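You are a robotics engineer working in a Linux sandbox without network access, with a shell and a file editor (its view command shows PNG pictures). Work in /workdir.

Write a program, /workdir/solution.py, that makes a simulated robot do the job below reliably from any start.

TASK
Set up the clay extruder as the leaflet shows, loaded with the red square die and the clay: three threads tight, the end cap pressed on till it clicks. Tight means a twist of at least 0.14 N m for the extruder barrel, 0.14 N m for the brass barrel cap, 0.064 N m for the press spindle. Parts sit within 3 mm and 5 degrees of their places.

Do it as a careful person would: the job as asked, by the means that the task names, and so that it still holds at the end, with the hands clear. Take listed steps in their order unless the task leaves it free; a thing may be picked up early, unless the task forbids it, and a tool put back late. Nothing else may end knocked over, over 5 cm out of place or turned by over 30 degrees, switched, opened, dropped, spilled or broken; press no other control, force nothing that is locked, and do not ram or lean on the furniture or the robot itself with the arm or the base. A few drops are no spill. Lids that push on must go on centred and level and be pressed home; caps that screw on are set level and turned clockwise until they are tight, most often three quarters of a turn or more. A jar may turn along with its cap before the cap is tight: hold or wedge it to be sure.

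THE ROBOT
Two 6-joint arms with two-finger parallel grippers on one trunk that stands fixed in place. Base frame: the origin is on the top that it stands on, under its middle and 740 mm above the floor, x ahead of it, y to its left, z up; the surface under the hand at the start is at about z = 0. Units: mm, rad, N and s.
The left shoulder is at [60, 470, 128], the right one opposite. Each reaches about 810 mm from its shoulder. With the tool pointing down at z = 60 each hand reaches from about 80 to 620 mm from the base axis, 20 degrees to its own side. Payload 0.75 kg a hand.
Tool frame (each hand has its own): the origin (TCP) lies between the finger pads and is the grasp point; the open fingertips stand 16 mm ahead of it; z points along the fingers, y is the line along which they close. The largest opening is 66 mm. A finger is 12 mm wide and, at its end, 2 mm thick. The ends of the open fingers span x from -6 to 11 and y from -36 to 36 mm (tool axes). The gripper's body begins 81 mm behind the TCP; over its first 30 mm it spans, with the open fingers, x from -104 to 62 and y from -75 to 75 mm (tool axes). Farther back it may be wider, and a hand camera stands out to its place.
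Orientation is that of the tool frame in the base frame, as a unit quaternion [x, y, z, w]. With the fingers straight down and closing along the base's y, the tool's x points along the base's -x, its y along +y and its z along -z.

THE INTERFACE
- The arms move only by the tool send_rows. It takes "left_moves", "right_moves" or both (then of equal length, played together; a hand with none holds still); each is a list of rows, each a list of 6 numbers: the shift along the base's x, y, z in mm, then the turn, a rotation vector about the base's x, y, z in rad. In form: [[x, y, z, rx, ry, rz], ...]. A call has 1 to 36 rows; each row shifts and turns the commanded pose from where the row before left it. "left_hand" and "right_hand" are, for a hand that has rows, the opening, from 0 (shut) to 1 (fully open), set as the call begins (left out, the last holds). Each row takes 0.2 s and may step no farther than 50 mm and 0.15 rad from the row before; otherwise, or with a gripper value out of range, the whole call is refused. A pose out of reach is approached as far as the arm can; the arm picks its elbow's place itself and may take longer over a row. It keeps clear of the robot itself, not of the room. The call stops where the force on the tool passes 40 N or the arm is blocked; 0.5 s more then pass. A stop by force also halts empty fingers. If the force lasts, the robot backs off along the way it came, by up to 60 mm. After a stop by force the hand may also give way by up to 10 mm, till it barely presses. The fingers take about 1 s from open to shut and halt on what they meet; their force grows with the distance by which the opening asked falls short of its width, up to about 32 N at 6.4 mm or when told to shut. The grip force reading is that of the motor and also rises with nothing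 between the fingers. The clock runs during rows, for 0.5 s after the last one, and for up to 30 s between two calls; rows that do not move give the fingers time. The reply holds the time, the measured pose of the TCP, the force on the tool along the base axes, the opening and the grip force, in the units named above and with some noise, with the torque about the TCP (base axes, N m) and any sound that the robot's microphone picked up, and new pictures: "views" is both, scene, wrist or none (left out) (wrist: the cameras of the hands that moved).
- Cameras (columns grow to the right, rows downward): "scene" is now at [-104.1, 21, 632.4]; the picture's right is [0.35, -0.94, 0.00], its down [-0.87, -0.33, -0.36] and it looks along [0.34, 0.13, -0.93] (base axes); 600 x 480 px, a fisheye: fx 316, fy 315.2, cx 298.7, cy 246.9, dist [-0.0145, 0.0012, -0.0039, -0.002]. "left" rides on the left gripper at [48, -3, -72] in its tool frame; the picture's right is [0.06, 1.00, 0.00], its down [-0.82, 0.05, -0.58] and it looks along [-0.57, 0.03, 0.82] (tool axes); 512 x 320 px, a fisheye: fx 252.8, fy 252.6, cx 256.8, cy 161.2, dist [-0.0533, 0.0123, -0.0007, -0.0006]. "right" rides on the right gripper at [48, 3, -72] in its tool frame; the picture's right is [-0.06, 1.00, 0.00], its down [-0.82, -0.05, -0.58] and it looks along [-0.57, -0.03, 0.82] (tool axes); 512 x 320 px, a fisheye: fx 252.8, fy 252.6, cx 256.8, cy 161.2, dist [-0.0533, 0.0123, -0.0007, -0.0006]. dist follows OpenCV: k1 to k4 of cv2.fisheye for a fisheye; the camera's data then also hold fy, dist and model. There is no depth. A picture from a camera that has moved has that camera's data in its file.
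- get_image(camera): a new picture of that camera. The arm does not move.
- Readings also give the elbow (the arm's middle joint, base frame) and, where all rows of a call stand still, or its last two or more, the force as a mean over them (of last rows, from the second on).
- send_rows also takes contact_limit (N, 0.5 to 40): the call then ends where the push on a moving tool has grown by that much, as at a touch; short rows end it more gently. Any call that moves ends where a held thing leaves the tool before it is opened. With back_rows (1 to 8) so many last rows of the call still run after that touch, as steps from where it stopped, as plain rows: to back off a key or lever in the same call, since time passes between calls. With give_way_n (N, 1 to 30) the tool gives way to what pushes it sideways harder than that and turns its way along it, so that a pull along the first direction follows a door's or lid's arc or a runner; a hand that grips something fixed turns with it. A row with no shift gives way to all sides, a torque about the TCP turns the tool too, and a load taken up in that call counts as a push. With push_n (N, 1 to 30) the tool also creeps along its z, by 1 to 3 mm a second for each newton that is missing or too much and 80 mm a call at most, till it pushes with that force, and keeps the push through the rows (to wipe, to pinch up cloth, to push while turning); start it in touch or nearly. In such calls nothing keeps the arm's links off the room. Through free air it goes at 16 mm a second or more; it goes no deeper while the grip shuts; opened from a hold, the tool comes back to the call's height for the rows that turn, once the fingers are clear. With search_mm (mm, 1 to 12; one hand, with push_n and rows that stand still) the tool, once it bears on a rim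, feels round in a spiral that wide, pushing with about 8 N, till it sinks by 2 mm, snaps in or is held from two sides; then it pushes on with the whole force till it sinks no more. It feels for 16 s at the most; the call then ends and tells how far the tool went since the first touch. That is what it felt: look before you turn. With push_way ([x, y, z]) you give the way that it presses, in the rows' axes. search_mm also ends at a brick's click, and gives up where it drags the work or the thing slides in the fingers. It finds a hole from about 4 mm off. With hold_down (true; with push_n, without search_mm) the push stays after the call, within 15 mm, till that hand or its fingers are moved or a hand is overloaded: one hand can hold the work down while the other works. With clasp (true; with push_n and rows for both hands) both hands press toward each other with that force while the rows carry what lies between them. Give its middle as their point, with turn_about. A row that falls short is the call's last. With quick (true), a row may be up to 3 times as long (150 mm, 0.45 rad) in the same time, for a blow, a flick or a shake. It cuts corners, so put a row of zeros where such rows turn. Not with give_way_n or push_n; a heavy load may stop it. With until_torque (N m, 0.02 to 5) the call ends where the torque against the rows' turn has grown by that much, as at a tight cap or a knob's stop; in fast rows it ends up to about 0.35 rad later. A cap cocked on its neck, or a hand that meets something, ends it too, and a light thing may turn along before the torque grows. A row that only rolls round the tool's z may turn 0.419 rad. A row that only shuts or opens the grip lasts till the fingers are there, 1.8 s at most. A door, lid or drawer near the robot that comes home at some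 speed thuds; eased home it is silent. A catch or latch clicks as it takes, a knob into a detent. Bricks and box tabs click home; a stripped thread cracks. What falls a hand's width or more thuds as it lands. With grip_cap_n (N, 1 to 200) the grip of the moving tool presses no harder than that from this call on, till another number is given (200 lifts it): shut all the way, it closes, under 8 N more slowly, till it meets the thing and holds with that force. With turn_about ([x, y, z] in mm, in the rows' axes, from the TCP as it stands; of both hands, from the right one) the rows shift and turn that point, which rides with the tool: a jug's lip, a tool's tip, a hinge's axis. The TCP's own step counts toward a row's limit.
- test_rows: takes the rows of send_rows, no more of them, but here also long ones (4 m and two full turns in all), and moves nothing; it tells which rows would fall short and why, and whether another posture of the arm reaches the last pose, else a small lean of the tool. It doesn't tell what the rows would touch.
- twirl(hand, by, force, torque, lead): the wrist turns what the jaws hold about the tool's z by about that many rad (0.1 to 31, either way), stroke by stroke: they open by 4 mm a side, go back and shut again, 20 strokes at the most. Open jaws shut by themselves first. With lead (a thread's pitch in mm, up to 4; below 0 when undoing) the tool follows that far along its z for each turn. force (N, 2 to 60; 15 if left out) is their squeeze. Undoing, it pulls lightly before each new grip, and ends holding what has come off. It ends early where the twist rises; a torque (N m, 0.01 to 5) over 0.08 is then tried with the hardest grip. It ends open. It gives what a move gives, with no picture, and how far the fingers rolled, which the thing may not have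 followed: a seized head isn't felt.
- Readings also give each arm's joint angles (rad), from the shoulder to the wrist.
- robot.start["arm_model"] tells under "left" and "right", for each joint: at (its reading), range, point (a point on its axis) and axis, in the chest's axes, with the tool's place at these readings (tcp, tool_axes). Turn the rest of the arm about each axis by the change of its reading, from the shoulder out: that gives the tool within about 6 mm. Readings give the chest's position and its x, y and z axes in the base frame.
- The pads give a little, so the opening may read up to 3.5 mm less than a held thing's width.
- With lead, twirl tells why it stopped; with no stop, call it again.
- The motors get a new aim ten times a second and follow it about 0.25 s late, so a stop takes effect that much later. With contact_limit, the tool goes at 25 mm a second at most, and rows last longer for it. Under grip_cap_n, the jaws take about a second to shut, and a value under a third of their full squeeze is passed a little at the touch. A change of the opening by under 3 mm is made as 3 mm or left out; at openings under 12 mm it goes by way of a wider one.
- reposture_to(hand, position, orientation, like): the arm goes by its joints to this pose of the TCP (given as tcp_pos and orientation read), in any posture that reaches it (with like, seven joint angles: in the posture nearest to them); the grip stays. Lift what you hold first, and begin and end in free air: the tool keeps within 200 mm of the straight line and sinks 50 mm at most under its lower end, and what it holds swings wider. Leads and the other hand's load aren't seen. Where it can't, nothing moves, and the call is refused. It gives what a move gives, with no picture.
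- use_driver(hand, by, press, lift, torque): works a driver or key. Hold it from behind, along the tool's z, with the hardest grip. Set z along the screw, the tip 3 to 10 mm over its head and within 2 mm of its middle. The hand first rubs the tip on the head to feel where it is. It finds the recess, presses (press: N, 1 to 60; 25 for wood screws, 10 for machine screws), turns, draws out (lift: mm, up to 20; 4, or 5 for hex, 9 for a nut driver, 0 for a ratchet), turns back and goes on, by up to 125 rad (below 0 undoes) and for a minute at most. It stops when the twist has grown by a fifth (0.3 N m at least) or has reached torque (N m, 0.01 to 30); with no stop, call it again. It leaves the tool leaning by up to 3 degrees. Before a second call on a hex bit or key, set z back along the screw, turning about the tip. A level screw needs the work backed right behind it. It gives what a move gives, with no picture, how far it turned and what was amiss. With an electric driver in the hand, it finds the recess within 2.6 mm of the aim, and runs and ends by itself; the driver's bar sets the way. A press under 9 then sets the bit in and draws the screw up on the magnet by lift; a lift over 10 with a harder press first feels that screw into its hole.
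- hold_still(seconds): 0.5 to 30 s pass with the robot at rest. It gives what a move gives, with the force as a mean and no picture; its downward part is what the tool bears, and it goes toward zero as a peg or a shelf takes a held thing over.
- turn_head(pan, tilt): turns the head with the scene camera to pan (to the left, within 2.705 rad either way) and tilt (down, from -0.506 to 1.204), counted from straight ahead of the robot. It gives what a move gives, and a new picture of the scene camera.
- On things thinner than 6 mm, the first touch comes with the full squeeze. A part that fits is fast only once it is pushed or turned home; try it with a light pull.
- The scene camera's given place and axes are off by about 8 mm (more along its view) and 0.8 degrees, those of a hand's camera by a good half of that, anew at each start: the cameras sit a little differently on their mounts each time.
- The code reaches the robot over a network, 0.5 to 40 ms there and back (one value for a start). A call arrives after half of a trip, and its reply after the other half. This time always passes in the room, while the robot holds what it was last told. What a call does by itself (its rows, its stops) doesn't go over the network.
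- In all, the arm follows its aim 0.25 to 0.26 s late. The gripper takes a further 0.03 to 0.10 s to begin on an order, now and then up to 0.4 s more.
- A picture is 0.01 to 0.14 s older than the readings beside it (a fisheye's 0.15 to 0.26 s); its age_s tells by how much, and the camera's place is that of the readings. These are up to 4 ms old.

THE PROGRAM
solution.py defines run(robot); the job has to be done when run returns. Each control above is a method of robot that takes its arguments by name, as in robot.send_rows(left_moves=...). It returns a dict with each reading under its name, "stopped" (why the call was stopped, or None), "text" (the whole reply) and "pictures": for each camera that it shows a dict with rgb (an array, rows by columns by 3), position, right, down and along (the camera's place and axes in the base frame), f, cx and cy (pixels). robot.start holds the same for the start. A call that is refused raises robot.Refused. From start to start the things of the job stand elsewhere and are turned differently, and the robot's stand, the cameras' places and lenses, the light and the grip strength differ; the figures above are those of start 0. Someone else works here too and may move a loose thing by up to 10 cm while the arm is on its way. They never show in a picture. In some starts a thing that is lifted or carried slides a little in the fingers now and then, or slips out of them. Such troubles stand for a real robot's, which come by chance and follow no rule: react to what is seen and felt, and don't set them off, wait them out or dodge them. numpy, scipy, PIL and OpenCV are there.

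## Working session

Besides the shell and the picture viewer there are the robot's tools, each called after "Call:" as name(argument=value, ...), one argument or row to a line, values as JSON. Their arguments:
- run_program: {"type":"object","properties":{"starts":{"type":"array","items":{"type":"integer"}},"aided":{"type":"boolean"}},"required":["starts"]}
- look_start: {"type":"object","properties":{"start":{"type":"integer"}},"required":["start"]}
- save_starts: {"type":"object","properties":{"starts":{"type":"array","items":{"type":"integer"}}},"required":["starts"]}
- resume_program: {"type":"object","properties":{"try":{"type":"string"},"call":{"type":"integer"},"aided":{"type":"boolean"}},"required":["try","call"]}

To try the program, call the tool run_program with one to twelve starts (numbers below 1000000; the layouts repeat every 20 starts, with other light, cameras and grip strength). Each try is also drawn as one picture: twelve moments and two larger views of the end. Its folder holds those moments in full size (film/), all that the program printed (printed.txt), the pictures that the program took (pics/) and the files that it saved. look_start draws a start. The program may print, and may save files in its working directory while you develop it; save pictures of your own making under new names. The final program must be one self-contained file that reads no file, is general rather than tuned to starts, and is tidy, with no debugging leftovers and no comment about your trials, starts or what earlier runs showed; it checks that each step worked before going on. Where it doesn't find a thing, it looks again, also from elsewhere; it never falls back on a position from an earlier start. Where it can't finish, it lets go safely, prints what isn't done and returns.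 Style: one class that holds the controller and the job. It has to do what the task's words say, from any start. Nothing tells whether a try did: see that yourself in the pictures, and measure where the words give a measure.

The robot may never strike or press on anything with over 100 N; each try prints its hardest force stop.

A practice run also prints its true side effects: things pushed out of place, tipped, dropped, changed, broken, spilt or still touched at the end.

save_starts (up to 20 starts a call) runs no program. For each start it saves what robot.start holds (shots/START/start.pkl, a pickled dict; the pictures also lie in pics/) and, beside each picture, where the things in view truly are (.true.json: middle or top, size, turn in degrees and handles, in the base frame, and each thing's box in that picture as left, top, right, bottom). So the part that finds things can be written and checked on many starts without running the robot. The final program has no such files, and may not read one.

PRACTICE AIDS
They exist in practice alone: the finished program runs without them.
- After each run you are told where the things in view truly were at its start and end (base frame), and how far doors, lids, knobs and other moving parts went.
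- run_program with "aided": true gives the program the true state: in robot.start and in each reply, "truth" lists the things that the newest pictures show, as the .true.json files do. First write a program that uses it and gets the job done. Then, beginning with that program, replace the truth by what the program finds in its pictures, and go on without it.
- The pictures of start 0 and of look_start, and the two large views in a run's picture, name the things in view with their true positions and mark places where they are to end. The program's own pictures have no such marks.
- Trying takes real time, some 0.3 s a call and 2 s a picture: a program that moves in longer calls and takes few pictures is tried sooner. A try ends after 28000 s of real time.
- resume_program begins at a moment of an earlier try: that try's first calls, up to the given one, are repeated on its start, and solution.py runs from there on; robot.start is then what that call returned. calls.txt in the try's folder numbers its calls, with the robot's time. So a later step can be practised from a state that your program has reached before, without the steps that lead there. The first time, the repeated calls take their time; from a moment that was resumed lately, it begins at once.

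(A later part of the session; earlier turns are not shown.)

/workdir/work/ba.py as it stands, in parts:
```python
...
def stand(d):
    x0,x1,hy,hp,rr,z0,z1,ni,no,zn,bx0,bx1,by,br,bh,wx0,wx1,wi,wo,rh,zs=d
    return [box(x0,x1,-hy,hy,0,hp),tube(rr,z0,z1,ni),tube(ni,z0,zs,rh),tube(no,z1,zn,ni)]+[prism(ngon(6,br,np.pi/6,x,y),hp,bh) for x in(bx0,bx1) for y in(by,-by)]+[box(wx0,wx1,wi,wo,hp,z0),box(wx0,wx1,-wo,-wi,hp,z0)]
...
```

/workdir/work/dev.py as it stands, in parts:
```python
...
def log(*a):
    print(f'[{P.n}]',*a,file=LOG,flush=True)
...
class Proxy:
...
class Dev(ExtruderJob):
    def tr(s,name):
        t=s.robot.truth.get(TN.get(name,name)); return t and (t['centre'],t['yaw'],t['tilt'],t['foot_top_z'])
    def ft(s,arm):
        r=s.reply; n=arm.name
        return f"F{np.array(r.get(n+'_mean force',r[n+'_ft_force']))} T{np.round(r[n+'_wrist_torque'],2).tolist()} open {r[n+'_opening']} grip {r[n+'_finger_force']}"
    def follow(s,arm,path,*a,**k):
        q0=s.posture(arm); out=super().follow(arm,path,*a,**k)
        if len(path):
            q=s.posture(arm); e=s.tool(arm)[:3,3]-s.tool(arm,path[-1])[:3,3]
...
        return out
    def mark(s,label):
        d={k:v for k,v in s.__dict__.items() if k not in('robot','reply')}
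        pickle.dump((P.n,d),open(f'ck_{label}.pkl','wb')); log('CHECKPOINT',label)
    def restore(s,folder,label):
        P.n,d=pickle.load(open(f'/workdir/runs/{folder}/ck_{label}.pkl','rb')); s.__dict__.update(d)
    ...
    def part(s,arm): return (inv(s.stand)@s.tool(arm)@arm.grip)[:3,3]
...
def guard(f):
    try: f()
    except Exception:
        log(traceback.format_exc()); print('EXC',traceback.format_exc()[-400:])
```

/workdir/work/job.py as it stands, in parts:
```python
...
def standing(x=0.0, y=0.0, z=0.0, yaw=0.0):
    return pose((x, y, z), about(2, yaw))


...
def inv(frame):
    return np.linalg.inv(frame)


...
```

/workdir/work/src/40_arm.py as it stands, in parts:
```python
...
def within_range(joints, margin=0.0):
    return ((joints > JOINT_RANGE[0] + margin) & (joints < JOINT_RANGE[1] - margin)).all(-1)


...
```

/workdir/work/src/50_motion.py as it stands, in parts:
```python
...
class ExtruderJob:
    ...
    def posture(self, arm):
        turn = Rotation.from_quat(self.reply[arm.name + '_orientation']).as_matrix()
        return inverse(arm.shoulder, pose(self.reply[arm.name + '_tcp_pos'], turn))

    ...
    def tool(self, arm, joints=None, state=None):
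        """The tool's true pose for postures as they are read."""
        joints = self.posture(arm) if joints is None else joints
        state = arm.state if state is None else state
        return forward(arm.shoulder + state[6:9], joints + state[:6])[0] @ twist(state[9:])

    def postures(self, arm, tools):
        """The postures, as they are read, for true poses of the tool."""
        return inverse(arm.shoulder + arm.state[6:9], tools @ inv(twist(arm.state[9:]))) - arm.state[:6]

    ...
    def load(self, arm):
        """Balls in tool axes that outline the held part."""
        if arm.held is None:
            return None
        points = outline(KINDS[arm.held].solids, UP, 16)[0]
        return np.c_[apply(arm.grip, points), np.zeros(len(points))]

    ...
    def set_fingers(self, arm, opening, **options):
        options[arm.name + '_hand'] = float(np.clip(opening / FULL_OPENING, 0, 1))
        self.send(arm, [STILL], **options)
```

```bash
cd /workdir; cat work/src/70_*.py; cat work/dev.py; cat solution.py; cat work/build.sh work/lg
```

```text
    # -------- choosing grasps

    def pick_costs(self, arm, name, tools, opening, fitted=None):
        """What it costs to come down to each tool pose and to lift the part from there."""
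        rise = KINDS[name].height - STEPS[name].tips + 25
        joints = np.array([self.postures(arm, raised(tools, height)) for height in (0, rise / 2, rise)])
        costs = awkwardness(joints).max(0)
        fine = np.isfinite(costs)
        if fine.any():
            obstacles = self.obstacles(arm, (name,), fitted)
            gaps = np.min([self.clearance(arm, some[fine], opening, obstacles) for some in joints], 0)
            costs[fine] += np.where(gaps > 1, 0.04 * np.maximum(12 - gaps, 0) ** 2, np.inf)
        return costs

    def seat(self, name, yaw=0.0):
        """Where a part is to end, on the table's axes."""
        return self.stand @ pose((TRAY_SEAT * (name == 'tray'), 0, STEPS[name].seat), about(2, yaw))

    def entry(self, name):
        """The shift from a part's seat to where its fitting begins."""
        shift = (-TRAY_SLIDE, 0, 6) if name == 'tray' else (0, 0, STEPS[name].depth + 6)
        return pose(self.stand[:3, :3] @ shift)

    def seat_yaws(self, name):
        if name == 'wheel' and 'spindle' in self.fitted:
            return yaw_of(self.fitted['spindle']) + TURN / 12 + np.arange(6) * TURN / 6
        return np.linspace(0, TURN, {'tray': 2, 'die': 4}.get(name, 72), endpoint=False)

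    def seat_costs(self, arm, name, grasp, yaws, fitted=None):
        """What it costs to fit a part that is held so, for each turn of the part."""
        tools = self.seat(name, yaws) @ grasp
        joints = np.array([self.postures(arm, tools), self.postures(arm, self.entry(name) @ tools)])
        costs = awkwardness(joints).max(0)
        fine = np.isfinite(costs)
        if fine.any():
            obstacles = self.obstacles(arm, (name, 'stand')) if name != 'tray' else self.obstacles(arm, (name,))
            gaps = np.min([self.clearance(arm, some[fine], STEPS[name].width + 10, obstacles) for some in joints], 0)
            costs[fine] += np.where(gaps > 2, 0.02 * np.maximum(12 - gaps, 0) ** 2, np.inf)
        return costs

    def grasps(self, arm, name, where, fitted=None):
        """For each tilt: the grasps of a part that stands so, with their costs and openings."""
        step = STEPS[name]
        azimuths = np.linspace(0, TURN, step.turns or 24, endpoint=False)
        for tilt in TILTS:
            grasps = grasp_of(step, azimuths, tilt)
            openings = np.minimum(step.width + np.array([18, 9]), FULL_OPENING)
            costs = np.array([self.pick_costs(arm, name, where @ grasps, opening, fitted) + extra
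                              for opening, extra in zip(openings, (0, 0.6))])
            yield Record(tilt=tilt, azimuths=azimuths, grasps=grasps, costs=costs.min(0) + 2.5 * tilt,
                         openings=openings[costs.argmin(0)])

    def plan(self, name, arms, where=None, fitted=None):
        """The best way to pick a part and fit it with the same grasp, or None."""
        where = self.places[name] if where is None else where
        yaws, best = np.linspace(0, TURN, 72, endpoint=False), None
        for arm in arms:
            for options in self.grasps(arm, name, where, fitted):
                table = self.seat_costs(arm, name, grasp_of(STEPS[name], 0, options.tilt), yaws)
                turned = np.round((options.azimuths[:, None] + self.seat_yaws(name)) / TURN * 72).astype(int) % 72
                costs = options.costs + table[turned].min(1)
                if STEPS[name].twist_needed:
                    costs += 25 / max(np.isfinite(table).sum() - 8, 0.01)
                costs += 0.05 * abs(self.postures(arm, where @ options.grasps) - self.posture(arm))[:, 5]
                i = costs.argmin()
                if costs[i] < (best.cost if best else 100):
                    best = Record(arm=arm, cost=costs[i], grasp=options.grasps[i], opening=options.openings[i],
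                                  tilt=options.tilt)
        return best

    # -------- picking

    def examine(self, arm, name, doubt):
        """Measures by the hand's camera where a thing stands."""
        view = self.hand_view(arm)
        self.sight_stand(view)
        subject = 'block' if name == 'spindle' else name
        result = self.rate(view, subject, self.places[subject], doubt)
        if result.score < 0.7:
            raise RuntimeError(f'the {name} is not where it was')
        self.learn(view, result)
        self.places[subject] = standing(*result.pose[:2, 3], 0, yaw_of(result.pose))
        if name == 'spindle':
            self.places[name] = self.places['block'] @ standing(z=SPINDLE_IN_BLOCK)
        if name in ('die', 'wheel'):
            self.places[name] = self.turned_right(view, name, self.places[name], 1)
        return view

    def turned_right(self, view, name, where, part):
        """The pose turned so that one solid of the thing, its hole or its hexagon, lies on the picture's edges."""
        solids, folds = KINDS[name].solids, KINDS[name].folds
        back = inv(view.camera(view.eye.state)) @ where
        yaws = np.linspace(0, TURN / folds, 360 // folds // 3, endpoint=False)
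        shifts = lattice(span(1, 0.5), span(1, 0.5), [0])
        scores = sum(np.array([shift_scores(view, back @ standing(yaw=yaw), [solid], shifts, 0.8,
                                            [(solids, back @ standing(yaw=yaw))]).max() for yaw in yaws])
                     for solid in solids if solid.kind != 'tube')
        return where @ standing(yaw=yaws[scores.argmax()])

    def pick(self, name, choose):
        """Picks a part by the grasp that choose() gives as the part is measured ever better."""
        step, plan = STEPS[name], choose()
        arm, over = plan.arm, KINDS[name].height - step.tips + 10
        self.set_fingers(arm, FULL_OPENING)
        for height, doubt in ((over + 55, 8), (over, 3)):
            tool = self.places[name] @ plan.grasp
            stops = self.postures(arm, np.array([raised(tool, h) for h in np.linspace(height, over, 6)]))
            self.travel(arm, stops[within_range(stops).argmax()])
            self.examine(arm, name, doubt)
            plan = choose(arm)
            if plan is None:
                raise RuntimeError(f'the {name} cannot be gripped where it stands')
        tool = self.places[name] @ plan.grasp
        if norm(untwist(inv(tool) @ self.tool(arm))[3:]) > 0.15:
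            self.travel(arm, self.postures(arm, raised(tool, over)))
        self.set_fingers(arm, plan.opening)
        self.settle(arm, raised(tool, over), tolerance=1.2)
        self.glide(arm, self.line(arm, raised(tool, 1.5), 6))
        self.settle(arm, tool, tolerance=0.7)
        self.set_fingers(arm, 0, grip_cap_n=step.force)
        if not -5 < self.opening(arm) - step.width < 3:
            raise RuntimeError(f'the fingers did not close on the {name}')
        arm.held, arm.grip = name, inv(self.tool(arm)) @ self.places.pop(name)
        self.rise(arm, 45 if name == 'spindle' else 25, 6)
        return arm

    def check_grip(self, arm):
        """Measures how the part lies in the fingers. Gives the picture, with the part masked."""
        view, thing = self.hand_view(arm), KINDS[arm.held]
        middle = pose(PINCH)

        def place(state):
            return inv(arm.mount) @ middle @ twist(state) @ inv(middle) @ arm.grip

        result = fit(view, thing.solids, place, np.zeros(6), np.diag([2, 0.7, 2, 0.02, 0.08, 0.04]) ** 2, (6, 4, 3, 2, 2))
        if result.found < 0.4:
            raise RuntimeError(f'the {arm.held} is not seen in the fingers')
        arm.grip = arm.mount @ place(result.state)
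        view.mask |= grown(silhouette(view, place(result.state), thing.solids), 3)
        return view

    def bring(self, arm):
        """Carries the held part to where its fitting begins. Gives the turn that it is to have there."""
        name = arm.held
        yaws = self.seat_yaws(name)
        self.check_grip(arm)
        costs = self.seat_costs(arm, name, inv(arm.grip), yaws)
        if not np.isfinite(costs.min()):
            raise RuntimeError(f'the {name} cannot be fitted as it is held')
        yaw = yaws[costs.argmin()]
        start = self.entry(name) @ self.seat(name, yaw)
        stops = self.postures(arm, np.array([raised(start, h) for h in (30, 20, 10, 0)]) @ inv(arm.grip))
        self.travel(arm, stops[within_range(stops).argmax()])
        self.sight_stand(self.check_grip(arm))
        self.glide(arm, self.line(arm, raised(start, 1.5) @ inv(arm.grip), 6))
        for _ in range(2):
            self.sight_stand(self.check_grip(arm))
            self.settle(arm, start @ inv(arm.grip), arm.grip[:3, 3], 0.4)
        return yaw

import sys,os,pickle,time,traceback,json
sys.path.insert(0,'/workdir/work')
import numpy as np, cv2
import job
from job import *
np.set_printoptions(precision=1,suppress=True,linewidth=220)
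TN={'tray':'catch tray','block':'spindle block','cap':'brass barrel cap','wheel':'hand wheel','barrel':'extruder barrel','clay':'terracotta clay roll','die':'square die','spindle':'press spindle'}
LOG=open('log.txt','a')
def log(*a):
    print(f'[{P.n}]',*a,file=LOG,flush=True)
class P:
    n=0
class Proxy:
    def __init__(s,r): s.r=r; s.start=r.start; s.Refused=r.Refused; s.truth={}; s.pic=None
    def __getattr__(s,k):
        f=getattr(s.r,k)
        def g(**kw):
            rep=f(**kw); P.n+=1
            for t in rep.get('truth') or []: s.truth[t['name']]=t
            for c in (rep.get('pictures') or {}).values(): s.pic=c
            if rep.get('stopped'): log('STOP',k,rep['stopped'])
            for line in rep['text'].split('\n'):
                if 'sound' in line.lower() or 'hear' in line.lower(): log('SOUND',line)
            return rep
        return g
def overlay(view,items,name,scale=2):
    im=cv2.resize((255*(view.rgb[:,:,::-1]/255.)**.75).astype(np.uint8),None,fx=scale,fy=scale,interpolation=cv2.INTER_CUBIC)
    for frame,solids in items:
        try: px=edges_of(view,frame,solids,1.2)[1]
        except Exception: continue
        for u,v in (px+.5)*scale:
            if 0<=u<im.shape[1] and 0<=v<im.shape[0]: im[int(v),int(u)]=(255,0,255)
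    cv2.imwrite(name,im,[cv2.IMWRITE_JPEG_QUALITY,92,cv2.IMWRITE_JPEG_SAMPLING_FACTOR,cv2.IMWRITE_JPEG_SAMPLING_FACTOR_444])
_mv=job.make_view
def mv(p):
    v=_mv(p); v.rgb=p['rgb']; v.n=P.n; v.k=0; return v
job.make_view=mv
_fit=job.fit
SAVE=[True]; DUMP=[True]
def fit2(view,solids,place,mean,cov,reaches,blockers=()):
    r=_fit(view,solids,place,mean,cov,reaches,blockers)
    if view.rgb.shape[1]==512:
        view.k+=1; who=sys._getframe(1).f_code.co_name
        if who=='register': who=sys._getframe(2).f_code.co_name
        d=untwist(inv(place(mean))@place(r.state))
        log(f' fit {view.n}_{view.k} {who} found {r.found:.2f} seen {r.seen:.0f} odd {r.odd:.1f} moved',d[:3],np.degrees(d[3:]))
        if DUMP[0]:
            nm=[k for k,t in KINDS.items() if t.solids is solids]; nm=nm[0] if nm else who
            cam=view.camera(view.eye.state) if hasattr(view,'eye') else None
            pickle.dump(dict(name=nm,who=who,rgb=view.rgb,mask=np.packbits(view.mask),focal=view.focal,middle=view.middle,bend=view.bend,frame=place(r.state),prior=place(mean),found=r.found,cam=cam,blockers=blockers,solids=solids),open(f'f{view.n:04d}_{view.k}.pkl','wb'))
        if SAVE[0]: overlay(view,[(place(r.state),solids)],f'o{view.n:04d}_{view.k}.jpg')
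    return r
job.fit=fit2
class Dev(ExtruderJob):
    def tr(s,name):
        t=s.robot.truth.get(TN.get(name,name)); return t and (t['centre'],t['yaw'],t['tilt'],t['foot_top_z'])
    def ft(s,arm):
        r=s.reply; n=arm.name
        return f"F{np.array(r.get(n+'_mean force',r[n+'_ft_force']))} T{np.round(r[n+'_wrist_torque'],2).tolist()} open {r[n+'_opening']} grip {r[n+'_finger_force']}"
    def follow(s,arm,path,*a,**k):
        q0=s.posture(arm); out=super().follow(arm,path,*a,**k)
        if len(path):
            q=s.posture(arm); e=s.tool(arm)[:3,3]-s.tool(arm,path[-1])[:3,3]
            log('  go',arm.name[0],sys._getframe(2).f_code.co_name,len(path),'at',s.tool(arm)[:3,3],'err',e,'dq',(1000*(q-path[-1])).round().astype(int))
        return out
    def mark(s,label):
        d={k:v for k,v in s.__dict__.items() if k not in('robot','reply')}
        pickle.dump((P.n,d),open(f'ck_{label}.pkl','wb')); log('CHECKPOINT',label)
    def restore(s,folder,label):
        P.n,d=pickle.load(open(f'/workdir/runs/{folder}/ck_{label}.pkl','rb')); s.__dict__.update(d)
    def report(s):
        off=None; t=s.tr('round die')
        if t and s.stand is not None:
            S=standing(t[0][0]+100,t[0][1]-200); M=S@inv(s.stand); log('stand',s.stand[:2,3],np.degrees(yaw_of(s.stand)).round(1),'true',S[:2,3],'leaflet',s.leaflet[:2,3],np.degrees(yaw_of(s.leaflet)).round(),s.tr('leaflet'))
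            log(' errs',' '.join(f'{n}:{(M@w)[:2,3]-s.tr(n)[0][:2]}' for n,w in s.places.items() if s.tr(n)))
    def get(s,name):
        for k in range(3):
            try: return s.pick(name,lambda arm=None:s.plan(name,[arm] if arm else s.arms))
            except RuntimeError as e:
                log('RETRY',e); s.survey()
    def seatit(s,arm,name,yaw,over=5,touch=None):
        st=STEPS[name]; g=inv(arm.grip); S=s.seat(name,yaw)
        goal=raised(S,st.depth+2)@g
        s.glide(arm,s.line(arm,goal,2)); s.settle(arm,goal,arm.grip[:3,3],.5); log('over',s.part(arm),s.ft(arm))
        s.follow(arm,s.line(arm,raised(S,(0 if touch is None else touch)-over)@g,1.5)); s.send(arm,[STILL]*2,views='wrist'); log('down',s.part(arm),s.ft(arm),s.tr(name))
    def drop(s,arm,name,yaw=0):
        s.set_fingers(arm,STEPS[name].width+14); arm.held=None; s.fitted[name]=standing(0,0,STEPS[name].seat,yaw); s.rise(arm,50); s.sight_stand(s.hand_view(arm)); log('left',name,s.tr(name))
    def spin(s,arm,angle,pace=.05,dz=0,**k):
        T=s.tool(arm); n=1+int(abs(angle)/pace)
        path=s.postures(arm,np.array([s.stand@standing(z=dz*(i+1)/n,yaw=angle*(i+1)/n)@inv(s.stand)@T for i in range(n)]))
        assert within_range(path,-.1).all(),path[-1]
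        return s.follow(arm,path,**k)
    def part(s,arm): return (inv(s.stand)@s.tool(arm)@arm.grip)[:3,3]
    def txt(s): return ' | '.join(l for l in s.reply['text'].split('\n') if not any(l.startswith(k) for k in ('left_','right_','t:','chest','head','truth')))[:500]
def guard(f):
    try: f()
    except Exception:
        log(traceback.format_exc()); print('EXC',traceback.format_exc()[-400:])
import sys; sys.path.insert(0,'/workdir/work')
from dev import *
def run(robot):
    j=Dev(Proxy(robot))
    def go():
        j.survey()
        for a in j.arms: j.fit_mount(a); j.calibrate(a); j.park(a)
        j.fitted['tray']=standing(TRAY_SEAT,0,8)
        name='die'; arm=j.get(name); yaw=j.bring(arm); j.seatit(arm,name,yaw); j.drop(arm,name,yaw)
        name='barrel'; j.park(arm); arm=j.get(name); yaw=j.bring(arm); j.seatit(arm,name,yaw,touch=6); j.mark('barrel')
        for stroke in range(6):
            for k in range(4):
                j.spin(arm,-.3,views='wrist'); log('turn',j.part(arm),j.ft(arm),j.tr(name))
                if abs(j.reply[arm.name+'_wrist_torque'][2])>.3: return
            j.set_fingers(arm,66); j.spin(arm,1.2,.12); j.set_fingers(arm,0)
    guard(go)
#!/bin/bash
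cat /workdir/work/src/*.py > /workdir/work/job.py
#!/bin/bash
# lg [grep -v pattern] : newest log
d=$(ls -dt /workdir/runs/*/ | head -1); echo $d; grep -vE "${1:-xxxx}" $d/log.txt | cut -c1-${2:-220}
```

View /workdir/start0/pics/000_scene.png

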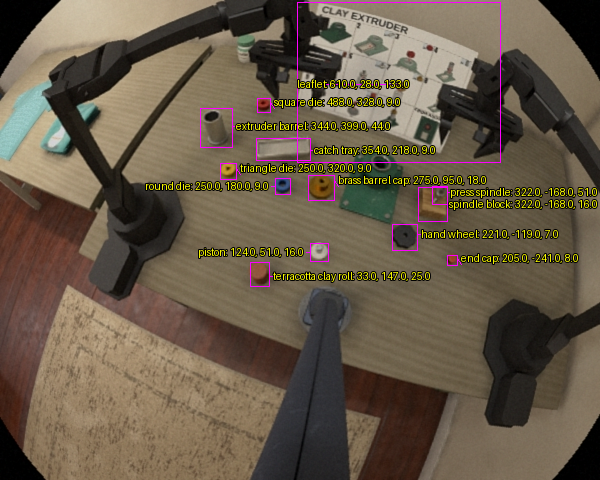

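```bash
cd /workdir; ls runs; ls runs/014_start6 | head -30; cat work/t_survey.py; python3 - <<E
import json
t=json.load(open('work/truth.json'))
print(type(t), list(t)[:3] if isinstance(t,dict) else t[0])
k=list(t)[0]
print(t[k])
E
```

```text
002_start0
003_start12
004_start0
005_start0
005_start13
005_start19
005_start4
005_start6
005_start8
006_start6
006_start8
009_start4
010_start0
011_start0
012_start0
013_start6
014_start6
calls.txt
f0010_1.pkl
f0012_1.pkl
f0014_1.pkl
f0016_1.pkl
f0018_1.pkl
f0020_1.pkl
f0022_1.pkl
f0025_1.pkl
f0027_1.pkl
f0029_1.pkl
f0031_1.pkl
f0033_1.pkl
f0036_1.pkl
f0038_1.pkl
f0042_1.pkl
f0042_2.pkl
f0044_1.pkl
f0044_2.pkl
f0052_1.pkl
f0054_1.pkl
f0054_2.pkl
f0056_1.pkl
f0056_2.pkl
f0066_1.pkl
f0066_2.pkl
f0083_1.pkl
film
film.png
log.txt
import sys,pickle,json,time; sys.path.insert(0,'work')
src=''.join(open(f'work/src/{n}.py').read() for n in ('00_geometry','10_shapes','20_things','30_vision')); exec(src)
np.set_printoptions(precision=2,suppress=True,linewidth=200)
N={'tray':'catch tray','block':'spindle block','cap':'brass barrel cap','wheel':'hand wheel','barrel':'extruder barrel','clay':'terracotta clay roll','die':'square die'}
TR=json.load(open('work/truth.json'))
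for s in (0,4,6,8,13,19):
    t0=time.time()
    v=make_view(pickle.load(open(f'runs/005_start{s}/scene.pkl','rb'))['pictures']['scene']); cam=v.given
    px=project(v,apply(inv(cam),lattice(np.arange(80,450,10),np.arange(-350,350,10),[0]))); v.table=np.median(read_at(v.tones,px[None])[0],0)
    out=[]
    for name,k in KINDS.items():
        if name=='spindle': continue
        t=TR[str(s)].get(N.get(name,name)); tp=np.array(t['centre'][:2]) if t else np.array(TR[str(s)]['round die']['centre'][:2])+[100,-200]
        res=[]
        for P in colour_peaks(v,cam,k,(-100,520,-500,500),4):
            pl=lambda z:inv(cam)@P@standing(*z)
            r=fit(v,k.solids,pl,np.zeros(4),np.diag([10,10,8,.1])**2,(3,2,2),lattice(span(10,1.5),span(10,1.5),[0]))
            Q=P@standing(*r.state); res.append((norm(Q[:2,3]-tp),r.found,colour_score(v,pl(r.state),k)))
        g=[r for r in res if r[0]<30]; b=[r for r in res if r[0]>=30]
        f=lambda L:'%.2f/%.2f'%max(L,key=lambda r:r[1]+r[2])[1:] if L else '-'
        out.append(f'{name[:5]} {f(g)}|{f(b)}')
    print(s,'%.1fs'%(time.time()-t0),' '.join(out))
<class 'dict'> ['0', '1', '2']
{'catch tray': {'name': 'catch tray', 'centre': [354.0, 218.0, 9.0], 'size': [50.0, 130.0, 18.0], 'yaw': -155.0, 'tilt': 0, 'foot_top_z': [0.0, 18.0], 'box': [429, 34, 502, 116]}, 'square die': {'name': 'square die', 'centre': [488.0, 328.0, 9.0], 'size': [36.0, 36.0, 18.0], 'yaw': -71.0, 'tilt': 0, 'foot_top_z': [0.0, 18.0], 'box': [473, 134, 488, 153]}, 'terracotta clay roll': {'name': 'terracotta clay roll', 'centre': [33.0, 147.0, 25.0], 'size': [35.0, 35.0, 50.0], 'yaw': 127.0, 'tilt': 0, 'foot_top_z': [0.0, 50.0]}, 'piston': {'name': 'piston', 'centre': [124.0, 51.0, 16.0], 'size': [36.0, 36.0, 32.0], 'yaw': -53.0, 'tilt': 0, 'foot_top_z': [0.0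, 32.0], 'box': [376, -92, 416, -66]}, 'hand wheel': {'name': 'hand wheel', 'centre': [221.0, -119.0, 7.0], 'size': [58.0, 58.0, 14.0], 'yaw': -129.0, 'tilt': 0, 'foot_top_z': [0.0, 14.0], 'box': [235, -61, 290, -17]}, 'extruder barrel': {'name': 'extruder barrel', 'centre': [344.0, 399.0, 44.0], 'size': [56.0, 56.0, 88.0], 'yaw': 6.0, 'tilt': 0, 'foot_top_z': [0.0, 88.0], 'box': [501, 65, 525, 106]}, 'brass barrel cap': {'name': 'brass barrel cap', 'centre': [275.0, 95.0, 18.0], 'size': [58.0, 58.0, 36.0], 'yaw': 75.0, 'tilt': 0, 'foot_top_z': [0.0, 36.0], 'box': [394, -12, 451, 48]}, 'press spindle': {'name': 'press spindle', 'centre': [322.0, -168.0, 51.0], 'size': [22.0, 22.0, 89.0], 'yaw': -82.0, 'tilt': 0, 'foot_top_z': [6.0, 95.0], 'box': [207, 40, 232, 66]}, 'end cap': {'name': 'end cap', 'centre': [205.0, -241.0, 8.0], 'size': [20.0, 20.0, 15.0], 'yaw': 87.0, 'tilt': 0, 'foot_top_z': [0.0, 15.0], 'box': [144, -46, 170, -24]}, 'spindle block': {'name': 'spindle block', 'centre': [322.0, -168.0, 16.0], 'size': [60.0, 60.0, 32.0], 'yaw': -82.0, 'tilt': 0, 'foot_top_z': [0.0, 32.0], 'box': [187, 14, 257, 78]}, 'round die': {'name': 'round die', 'centre': [250.0, 180.0, 9.0], 'size': [36.0, 36.0, 18.0], 'yaw': -90.0, 'tilt': 0, 'foot_top_z': [0.0, 18.0], 'box': [445, -6, 482, 35]}, 'triangle die': {'name': 'triangle die', 'centre': [250.0, 320.0, 9.0], 'size': [36.0, 36.0, 18.0], 'yaw': -90.0, 'tilt': 0, 'foot_top_z': [0.0, 18.0], 'box': [493, 18, 512, 49]}, 'leaflet': {'name': 'leaflet', 'centre': [610.0, 28.0, 133.0], 'size': [420.0, 193.0, 265.0], 'yaw': -93.0, 'tilt': 0, 'foot_top_z': [0.0, 265.0], 'box': [228, 158, 471, 356]}}
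```

Call:
run_program(
  starts=[0],
  aided=true,
)

```text
start 0: the program ran to its end; ended at 263 s after 143 calls; force stops 0; side effects: ex barrel is still touched; picture: runs/015_start0/film.png
truly, at the start (base frame, mm): catch tray middle [354.0, 218.0, 9.0], turned -155.0 degrees; square die middle [488.0, 328.0, 9.0], turned -71.0 degrees; terracotta clay roll middle [33.0, 147.0, 25.0], turned 127.0 degrees; piston middle [124.0, 51.0, 16.0], turned -53.0 degrees; hand wheel middle [221.0, -119.0, 7.0], turned -129.0 degrees; extruder barrel middle [344.0, 399.0, 44.0], turned 6.0 degrees; brass barrel cap middle [275.0, 95.0, 18.0], turned 75.0 degrees; press spindle middle [322.0, -168.0, 51.0], turned -82.0 degrees; end cap middle [205.0, -241.0, 8.0], turned 87.0 degrees; spindle block middle [322.0, -168.0, 16.0], turned -82.0 degrees; round die middle [250.0, 180.0, 9.0], turned -90.0 degrees; triangle die middle [250.0, 320.0, 9.0], turned -90.0 degrees; leaflet middle [610.0, 28.0, 133.0], turned -93.0 degrees
truly, at the end (base frame, mm): catch tray middle [354.0, 218.0, 9.0], turned -155.0 degrees; terracotta clay roll middle [33.0, 147.0, 25.0], turned 127.0 degrees; piston middle [124.0, 51.0, 16.0], turned -53.0 degrees; hand wheel middle [221.0, -119.0, 7.0], turned -129.0 degrees; extruder barrel middle [350.0, -20.0, 108.0], turned -84.0 degrees; brass barrel cap middle [275.0, 95.0, 18.0], turned 75.0 degrees; press spindle middle [322.0, -168.0, 51.0], turned -82.0 degrees; end cap middle [205.0, -241.0, 8.0], turned 87.0 degrees; spindle block middle [322.0, -168.0, 16.0], turned -82.0 degrees; round die middle [250.0, 180.0, 9.0], turned -90.0 degrees; leaflet middle [610.0, 28.0, 133.0], turned -93.0 degrees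; triangle die middle [250.0, 320.0, 9.0], turned -90.0 degrees
```

```bash
cd /workdir; work/lg "fit |  go " 200
```

```text
/workdir/runs/015_start0/
[70] over [ 0.3 -0.1 68.7] F[ 1.1 -2.   1.3] T[0.09, 0.08, 0.0] open 35.3 grip 16.1
[72] down [ 0.6 -0.7 60.1] F[ 0.9 -0.9  7.7] T[0.17, 0.21, 0.01] open 35.3 grip 15.3 ([350.0, -21.0, 70.0], -90.0, 3, [59.0, 80.0])
[75] left die ([350.0, -20.0, 69.0], -89.0, 0, [60.0, 78.0])
[99] over [ 0.2 -0.2 71.9] F[ 0.4 -1.5  0.2] T[0.06, 0.03, 0.01] open 46.1 grip 18.7
[101] down [-0.   0.1 66.3] F[-0.   1.2 11.1] T[0.23, 0.0, 0.01] open 46.1 grip 18.6 ([350.0, -20.0, 110.0], -39.0, 0, [66.0, 154.0])
[101] CHECKPOINT barrel
[102] turn [-0.1 -0.3 66.3] F[-1.   2.2  4. ] T[0.12, -0.26, 0.02] open 46.1 grip 18.7 ([350.0, -20.0, 110.0], -56.0, 0, [66.0, 154.0])
[103] turn [-0.5 -0.2 66.1] F[-3.8  6.5  1.5] T[-0.14, -0.25, 0.04] open 46.1 grip 18.7 ([350.0, -20.0, 110.0], -73.0, 0, [66.0, 154.0])
[104] turn [-1.1  0.  65.8] F[-5.3  8.2 -1. ] T[-0.21, -0.39, 0.03] open 46.1 grip 18.6 ([350.0, -20.0, 110.0], -91.0, 0, [66.0, 154.0])
[105] turn [-1.6  0.1 65.5] F[-5.2  7.5  0.3] T[-0.14, -0.21, 0.09] open 45.9 grip 17.8 ([350.0, -20.0, 110.0], -108.0, 0, [66.0, 154.0])
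[109] turn [-0.6  1.9 58.9] F[-0.2  0.5 -0.1] T[0.04, -0.11, 0.03] open 45.2 grip 17.5 ([350.0, -20.0, 110.0], -122.0, 0, [66.0, 154.0])
[110] turn [-0.1  1.8 59.1] F[-2.1  3.9  0.7] T[-0.01, -0.48, 0.08] open 45.2 grip 17.5 ([350.0, -20.0, 110.0], -140.0, 0, [66.0, 154.0])
[111] turn [-0.3  2.2 59. ] F[-6.4  8.9 -0.9] T[-0.16, -0.56, 0.05] open 45.4 grip 17.6 ([350.0, -20.0, 110.0], -157.0, 0, [66.0, 154.0])
[112] turn [-0.3  2.1 59. ] F[-4.9  8.9  1.2] T[-0.3, -0.54, 0.06] open 45.4 grip 17.2 ([350.0, -20.0, 109.0], -174.0, 0, [65.0, 154.0])
[116] turn [-0.2  0.1 58.8] F[-2.7  2.5 -0.2] T[-0.07, -0.32, 0.0] open 46.4 grip 18.9 ([350.0, -20.0, 109.0], 169.0, 0, [65.0, 153.0])
[117] turn [-0.7  0.5 59. ] F[-2.4  3.1 -0.7] T[-0.13, -0.42, 0.02] open 46.4 grip 19.0 ([350.0, -20.0, 109.0], 153.0, 0, [65.0, 153.0])
[118] turn [-1.   0.2 58.9] F[-4.1  5.6  0. ] T[-0.21, -0.5, 0.07] open 46.4 grip 19.3 ([350.0, -20.0, 109.0], 136.0, 0, [65.0, 153.0])
[119] turn [-1.4  0.5 59.1] F[-4.5  5.  -0.7] T[-0.28, -0.46, 0.06] open 46.4 grip 18.7 ([350.0, -20.0, 109.0], 119.0, 0, [65.0, 153.0])
[123] turn [ 0.1 -1.8 58.5] F[-1.8  2.  -0.5] T[-0.18, -0.2, 0.08] open 46.6 grip 19.0 ([350.0, -20.0, 109.0], 102.0, 0, [65.0, 153.0])
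[124] turn [-0.8 -1.3 58.3] F[-2.2  2.9 -0.3] T[-0.08, -0.45, 0.08] open 46.6 grip 19.2 ([350.0, -20.0, 109.0], 85.0, 0, [65.0, 153.0])
[125] turn [-1.5 -1.1 58.3] F[-4.1  6.3  0.3] T[-0.18, -0.45, 0.07] open 46.6 grip 18.7 ([350.0, -20.0, 109.0], 68.0, 0, [65.0, 153.0])
[126] turn [-2.5 -1.  58.4] F[-4.4  5.9  0.9] T[-0.33, -0.42, 0.08] open 46.6 grip 18.6 ([350.0, -20.0, 109.0], 51.0, 0, [65.0, 153.0])
[130] turn [ 0.2 -1.8 58.1] F[-0.7  1.6 -0.2] T[-0.09, -0.38, 0.03] open 45.7 grip 18.3 ([350.0, -20.0, 109.0], 32.0, 0, [65.0, 153.0])
[131] turn [-0.8 -1.5 58.4] F[-1.2  2.7 -0.3] T[-0.19, -0.34, 0.04] open 45.7 grip 18.4 ([350.0, -20.0, 109.0], 15.0, 0, [65.0, 153.0])
[132] turn [-1.6 -1.7 58.6] F[-1.6  2.9  0. ] T[-0.25, -0.33, 0.07] open 45.5 grip 17.5 ([350.0, -20.0, 108.0], -3.0, 0, [64.0, 152.0])
[133] turn [-2.6 -1.2 58.6] F[-1.7  3.1  0. ] T[-0.28, -0.34, 0.05] open 45.5 grip 18.0 ([350.0, -20.0, 108.0], -20.0, 0, [64.0, 152.0])
[137] turn [-0.3  1.6 58.6] F[-3.4  7.1  0.4] T[-0.06, -0.18, 0.06] open 45.4 grip 19.1 ([350.0, -20.0, 108.0], -33.0, 0, [64.0, 152.0])
[138] turn [-0.7  1.5 58.7] F[-4.7  7.8 -0.5] T[0.04, -0.56, 0.04] open 45.4 grip 18.9 ([350.0, -20.0, 108.0], -51.0, 0, [64.0, 152.0])
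[139] turn [-0.7  1.5 58.4] F[-6.8 10.3 -0.7] T[-0.07, -0.51, 0.08] open 45.4 grip 19.2 ([350.0, -20.0, 108.0], -67.0, 0, [64.0, 152.0])
[140] turn [-1.3  1.4 58.4] F[-7.3 11.7  0.5] T[-0.33, -0.53, 0.03] open 45.4 grip 19.4 ([350.0, -20.0, 108.0], -84.0, 0, [64.0, 152.0])
```

```bash
cd /workdir
cat > solution.py <<'E'
import sys; sys.path.insert(0,'/workdir/work')
from dev import *
def run(robot):
    j=Dev(Proxy(robot))
    def go():
        j.restore('015_start0','barrel'); arm=j.arms[0]; name='barrel'
        def lag(aim): return (1000*(j.posture(arm)-aim)).round(1)
        def arc(angle,pace,dz=0,**k):
            T=j.tool(arm); n=1+int(abs(angle)/pace)
            path=j.postures(arm,np.array([j.stand@standing(z=dz*(i+1)/n,yaw=angle*(i+1)/n)@inv(j.stand)@T for i in range(n)]))
            path=path[np.cumprod(within_range(path))>0]
            return j.follow(arm,path,**k),path
        log('q',j.posture(arm).round(2).tolist())
        for stroke in range(14):
            st,path=arc(-1.8,.1,-.6,until_torque=.12,views='wrist'); log('turn',len(path),j.part(arm),j.ft(arm),j.tr(name),lag(path[-1]))
            if st: log(j.txt()); break
            j.set_fingers(arm,66); arc(len(path)*.0947,.14); j.set_fingers(arm,0)
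        j.mark('tight')
        T=j.tool(arm)
        for k in range(1,40):
            q=j.postures(arm,j.stand@standing(yaw=-.02*k)@inv(j.stand)@T)
            j.follow(arm,[q],views='wrist' if k%3==0 else 'none'); log('fine',k,j.ft(arm),j.tr(name),(1000*(j.posture(arm)[5])).round())
    guard(go)
E
```

```text
(no output)
```

Call:
resume_program(
  try="015_start0",
  call=101,
  aided=true,
)

```text
start 0: the program ran to its end; ended at 343 s after 80 calls; force stops 0; side effects: ex barrel is still touched; picture: runs/016_start0/film.png
truly, at the start (base frame, mm): catch tray middle [354.0, 218.0, 9.0], turned -155.0 degrees; square die middle [488.0, 328.0, 9.0], turned -71.0 degrees; terracotta clay roll middle [33.0, 147.0, 25.0], turned 127.0 degrees; piston middle [124.0, 51.0, 16.0], turned -53.0 degrees; hand wheel middle [221.0, -119.0, 7.0], turned -129.0 degrees; extruder barrel middle [344.0, 399.0, 44.0], turned 6.0 degrees; brass barrel cap middle [275.0, 95.0, 18.0], turned 75.0 degrees; press spindle middle [322.0, -168.0, 51.0], turned -82.0 degrees; end cap middle [205.0, -241.0, 8.0], turned 87.0 degrees; spindle block middle [322.0, -168.0, 16.0], turned -82.0 degrees; round die middle [250.0, 180.0, 9.0], turned -90.0 degrees; triangle die middle [250.0, 320.0, 9.0], turned -90.0 degrees; leaflet middle [610.0, 28.0, 133.0], turned -93.0 degrees
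truly, at the end (base frame, mm): catch tray middle [354.0, 218.0, 9.0], turned -155.0 degrees; terracotta clay roll middle [33.0, 147.0, 25.0], turned 127.0 degrees; piston middle [124.0, 51.0, 16.0], turned -53.0 degrees; hand wheel middle [221.0, -119.0, 7.0], turned -129.0 degrees; extruder barrel middle [350.0, -20.0, 107.0], turned 18.0 degrees; brass barrel cap middle [275.0, 95.0, 18.0], turned 75.0 degrees; press spindle middle [322.0, -168.0, 51.0], turned -82.0 degrees; end cap middle [205.0, -241.0, 8.0], turned 87.0 degrees; spindle block middle [322.0, -168.0, 16.0], turned -82.0 degrees; round die middle [250.0, 180.0, 9.0], turned -90.0 degrees; leaflet middle [610.0, 28.0, 133.0], turned -93.0 degrees; triangle die middle [250.0, 320.0, 9.0], turned -90.0 degrees
```

```bash
cd /workdir; work/lg "fit |  go " 200
```

```text
/workdir/runs/016_start0/
[101] q [-1.03, 0.77, -0.79, -0.0, 1.31, -0.04]
[102] turn 13 [-1.5  0.7 65.3] F[ 0.6 -0.1 10.3] T[0.1, 0.0, 0.0] open 46.1 grip 18.3 ([350.0, -20.0, 110.0], -110.0, 0, [66.0, 154.0]) [  9.1 -38.4  67.8 -24.8  50.   -7.9]
[106] turn 13 [ 0.4  2.7 59.2] F[-4.2  8.2  0.7] T[-0.21, -0.45, 0.09] open 45.4 grip 16.8 ([350.0, -20.0, 109.0], -177.0, 0, [65.0, 153.0]) [ 12.3 -46.4  85.8 -28.   66.5  -9.3]
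[110] turn 14 [ 1.8  4.3 58.9] F[-5.3  9.8  0.3] T[-0.26, -0.38, 0.09] open 45.9 grip 17.0 ([350.0, -20.0, 109.0], 113.0, 0, [65.0, 153.0]) [ 12.2 -79.4 153.2 -28.6 105.1 -27.5]
[114] turn 14 [ 1.6  4.  59. ] F[-4.9  5.5  0. ] T[-0.24, -0.29, 0.13] open 45.7 grip 17.9 ([350.0, -20.0, 109.0], 36.0, 0, [65.0, 153.0]) [ 10.1 -54.8 103.7 -30.   72.1 -17.6]
[118] turn 14 [ 3.4  5.3 58.8] F[-5.5  8.1 -0.9] T[-0.27, -0.39, 0.07] open 45.5 grip 17.4 ([350.0, -20.0, 108.0], -36.0, 0, [64.0, 152.0]) [  8.8 -70.7 134.7 -22.5  94.5 -26.9]
[122] turn 14 [ 3.3  7.1 58.6] F[0.8 1.8 1.3] T[-0.06, -0.14, 0.01] open 45.7 grip 19.0 ([350.0, -20.0, 108.0], -111.0, 0, [64.0, 152.0]) [ 10.7 -75.1 143.2 -30.2 102.5 -27.6]
[126] turn 14 [ 3.2  4.8 58.5] F[-4.2  7.3 -0.6] T[-0.23, -0.41, 0.07] open 45.4 grip 17.5 ([350.0, -20.0, 107.0], 176.0, 0, [63.0, 151.0]) [ 12.7 -64.  121.8 -31.4  84.6 -20.7]
[130] turn 14 [ 2.4  4.9 58.3] F[-3.9  7.1 -0.3] T[-0.29, -0.39, 0.1] open 46.1 grip 18.6 ([350.0, -20.0, 107.0], 99.0, 0, [63.0, 151.0]) [ 11.1 -60.1 112.7 -30.9  79.5 -18. ]
[134] turn 14 [ 3.4  5.2 59.5] F[ 2.  -0.6 -0.1] T[0.0, -0.2, 0.03] open 45.4 grip 18.1 ([350.0, -20.0, 107.0], 26.0, 0, [63.0, 151.0]) [ 11.6 -57.7 108.  -30.5  76.3 -18.7]
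[138] turn 14 [ 0.9  3.3 58.3] F[-4.6  5.9  0.4] T[-0.2, -0.28, 0.1] open 46.4 grip 19.3 ([350.0, -20.0, 106.0], -50.0, 0, [62.0, 150.0]) [  9.9 -57.7 109.1 -30.6  75.8 -22.2]
[142] STOP send_rows stopped in row 14 (left hand): the torque grew by the amount asked; the commanded pose is now the measured one
[142] turn 13 [ 2.   4.3 57.8] F[ 3.  -5.2  4.5] T[0.09, 0.05, 0.02] open 45.4 grip 17.7 ([350.0, -20.0, 106.0], -117.0, 0, [62.0, 150.0]) [  8.7 -25.8  48.9 -18.   40.8  -5. ]
[142] left joints allow a turn about the tool's z of: [1.745, -4.189] | stopped in row 14 (left hand): the torque grew by the amount asked; the commanded pose is now the measured one
[142] CHECKPOINT tight
[143] fine 1 F[-3.9  3.   0.5] T[0.01, 0.0, 0.09] open 45.4 grip 17.8 ([350.0, -20.0, 106.0], -117.0, 0, [62.0, 150.0]) 1257.0
[144] fine 2 F[-4.2  6.   0.5] T[-0.04, -0.02, 0.1] open 45.4 grip 17.3 ([350.0, -20.0, 106.0], -119.0, 0, [62.0, 150.0]) 1288.0
[145] fine 3 F[-1.7  2.1  2.9] T[-0.12, -0.2, 0.06] open 45.4 grip 17.5 ([350.0, -20.0, 106.0], -121.0, 0, [62.0, 150.0]) 1308.0
[146] fine 4 F[-2.6  2.6 -0.7] T[-0.16, -0.21, 0.07] open 45.4 grip 17.3 ([350.0, -20.0, 106.0], -121.0, 0, [62.0, 150.0]) 1308.0
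[147] fine 5 F[ 3.1 -2.6  0.8] T[0.2, 0.03, -0.03] open 45.2 grip 17.4 ([350.0, -20.0, 106.0], -122.0, 0, [62.0, 150.0]) 1335.0
[148] fine 6 F[-6.9  9.4 -0.4] T[-0.12, -0.22, 0.1] open 45.2 grip 17.8 ([350.0, -20.0, 106.0], -123.0, 0, [62.0, 150.0]) 1354.0
[149] fine 7 F[-7.5  9.   0.3] T[-0.28, -0.3, 0.05] open 45.2 grip 17.3 ([350.0, -20.0, 106.0], -125.0, 0, [62.0, 150.0]) 1370.0
[150] fine 8 F[-6.2  8.4  0.3] T[-0.35, -0.33, 0.11] open 45.4 grip 17.1 ([350.0, -20.0, 106.0], -125.0, 0, [62.0, 150.0]) 1379.0
[151] fine 9 F[-4.8  7.   0.3] T[0.03, -0.08, 0.09] open 45.4 grip 17.4 ([350.0, -20.0, 106.0], -126.0, 0, [62.0, 150.0]) 1389.0
[152] fine 10 F[-2.9  6.1 -0.2] T[-0.37, -0.32, 0.02] open 45.4 grip 17.4 ([350.0, -20.0, 106.0], -128.0, 0, [62.0, 150.0]) 1405.0
[153] fine 11 F[ 0.9 -1.1  1.4] T[-0.01, 0.12, -0.08] open 45.4 grip 17.7 ([350.0, -20.0, 106.0], -128.0, 0, [62.0, 150.0]) 1408.0
[154] fine 12 F[ 0.3 -3.8 -5.3] T[-0.29, -0.1, 0.12] open 45.2 grip 18.2 ([350.0, -20.0, 106.0], -129.0, 0, [62.0, 150.0]) 1434.0
[155] fine 13 F[ 0.8 -3.6 -3.4] T[-0.25, -0.07, 0.1] open 45.2 grip 17.0 ([350.0, -20.0, 106.0], -129.0, 0, [62.0, 150.0]) 1434.0
[156] fine 14 F[  5.6 -11.   -3. ] T[0.03, -0.03, 0.14] open 45.2 grip 16.9 ([350.0, -20.0, 106.0], -131.0, 0, [62.0, 150.0]) 1472.0
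[157] fine 15 F[ 10.1 -18.   -5.7] T[-0.22, -0.15, 0.18] open 45.4 grip 17.2 ([350.0, -20.0, 106.0], -130.0, 0, [62.0, 150.0]) 1507.0
[158] fine 16 F[ 15.1 -24.2 -11.7] T[-0.35, -0.32, 0.32] open 45.9 grip 19.6 ([350.0, -20.0, 106.0], -127.0, 0, [62.0, 150.0]) 1505.0
[159] STOP send_rows stopped in row 2 (left hand): the held thing left the tool; the commanded pose is now the measured one
[159] fine 17 F[-1.4  2.5 -0.4] T[-0.06, -0.01, 0.0] open 6.7 grip 0.1 ([350.0, -20.0, 106.0], -14.0, 0, [62.0, 150.0]) 1546.0
[160] fine 18 F[8.7 0.7 5.8] T[-0.1, 0.18, -0.01] open 0.0 grip 2.6 ([350.0, -20.0, 106.0], -20.0, 0, [62.0, 150.0]) 1565.0
[161] fine 19 F[ 7.   9.4 -4.4] T[-0.22, 0.13, 0.06] open 0.0 grip 2.6 ([350.0, -20.0, 106.0], -17.0, 0, [62.0, 150.0]) 1561.0
[162] fine 20 F[ 8.1  9.1 -4.5] T[-0.27, 0.2, 0.08] open 0.0 grip 2.6 ([350.0, -20.0, 106.0], -17.0, 0, [62.0, 150.0]) 1561.0
[163] STOP send_rows stopped in row 2 (left hand): the arm was blocked (hand on something outside); the commanded pose is now the measured one
[163] fine 21 F[ 1.4 -2.7 -0.8] T[0.08, 0.07, -0.02] open 0.0 grip 2.8 ([350.0, -20.0, 106.0], -18.0, 0, [62.0, 150.0]) 1600.0
[164] fine 22 F[ 3.2  6.1 -3.4] T[-0.12, 0.05, 0.11] open 0.0 grip 2.5 ([350.0, -20.0, 106.0], -17.0, 0, [62.0, 150.0]) 1627.0
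[165] fine 23 F[7.7 5.  1.2] T[-0.04, 0.24, 0.18] open 0.0 grip 2.8 ([350.0, -20.0, 106.0], -17.0, 0, [62.0, 150.0]) 1634.0
[166] STOP send_rows stopped in row 2 (left hand): the arm was blocked (hand on something outside); the commanded pose is now the measured one
[166] fine 24 F[ 1.9 -1.7 -0.1] T[0.06, 0.13, -0.01] open 0.0 grip 2.5 ([350.0, -20.0, 106.0], -18.0, 0, [62.0, 150.0]) 1660.0
[167] fine 25 F[12.3 -2.5  2.5] T[0.02, 0.32, 0.18] open 0.0 grip 3.3 ([350.0, -20.0, 106.0], -13.0, 0, [62.0, 150.0]) 1677.0
[168] fine 26 F[ 7.8  9.2 -4.9] T[-0.21, 0.18, 0.2] open 0.0 grip 2.5 ([350.0, -20.0, 106.0], -9.0, 0, [62.0, 150.0]) 1719.0
[169] fine 27 F[ 8.   9.3 -3.5] T[-0.19, 0.18, 0.19] open 0.0 grip 3.4 ([350.0, -20.0, 106.0], -9.0, 0, [62.0, 150.0]) 1718.0
[170] STOP send_rows stopped in row 2 (left hand): the arm was blocked (hand on something outside); the commanded pose is now the measured one
[170] fine 28 F[ 2.1 -2.2 -0.5] T[0.05, 0.11, 0.01] open 0.0 grip 2.7 ([350.0, -20.0, 106.0], -9.0, 0, [62.0, 150.0]) 1736.0
[171] fine 29 F[12.1 -2.4  6.2] T[-0.11, 0.33, 0.12] open 0.0 grip 2.4 ([350.0, -20.0, 106.0], -6.0, 0, [62.0, 150.0]) 1762.0
[172] fine 30 F[7.4 8.1 0. ] T[-0.13, 0.17, 0.21] open 0.0 grip 2.9 ([350.0, -20.0, 106.0], -2.0, 0, [62.0, 150.0]) 1776.0
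[173] fine 31 F[ 9.  11.1 -0.1] T[-0.31, 0.13, 0.2] open 0.0 grip 2.2 ([350.0, -20.0, 106.0], -3.0, 0, [62.0, 150.0]) 1789.0
[174] STOP send_rows stopped in row 2 (left hand): the arm was blocked (hand on something outside); the commanded pose is now the measured one
[174] fine 32 F[ 3.  -0.6  1.5] T[-0.08, 0.06, 0.03] open 0.0 grip 2.9 ([350.0, -20.0, 106.0], -4.0, 0, [62.0, 150.0]) 1799.0
[175] fine 33 F[8.1 2.7 3.2] T[-0.15, 0.36, 0.13] open 0.0 grip 2.5 ([350.0, -20.0, 106.0], -3.0, 0, [62.0, 150.0]) 1828.0
[176] fine 34 F[ 6.8  5.7 -3.1] T[-0.35, 0.38, 0.12] open 0.0 grip 2.2 ([350.0, -20.0, 106.0], 2.0, 0, [62.0, 150.0]) 1859.0
[177] fine 35 F[ 9.4 13.9  1.3] T[-0.3, 0.23, 0.12] open 0.0 grip 2.4 ([350.0, -20.0, 106.0], 6.0, 0, [62.0, 151.0]) 1887.0
[178] STOP send_rows stopped in row 1 (left hand): the arm was blocked (hand on something outside); the commanded pose is now the measured one
[178] fine 36 F[ 0.4 -0.8 -1. ] T[0.01, 0.11, -0.02] open 0.0 grip 2.9 ([350.0, -20.0, 106.0], 5.0, 0, [62.0, 150.0]) 1891.0
[179] fine 37 F[6.  6.2 2.2] T[-0.26, 0.1, 0.12] open 0.0 grip 2.4 ([350.0, -20.0, 106.0], 9.0, 0, [62.0, 151.0]) 1911.0
[180] fine 38 F[ 7.6 11.7  1.9] T[-0.42, 0.25, 0.13] open 0.0 grip 2.3 ([350.0, -20.0, 107.0], 17.0, 0, [63.0, 151.0]) 1956.0
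[181] fine 39 F[ 7.  15.8  1.4] T[-0.42, 0.15, 0.06] open 0.0 grip 2.5 ([350.0, -20.0, 107.0], 18.0, 0, [63.0, 151.0]) 1960.0
```

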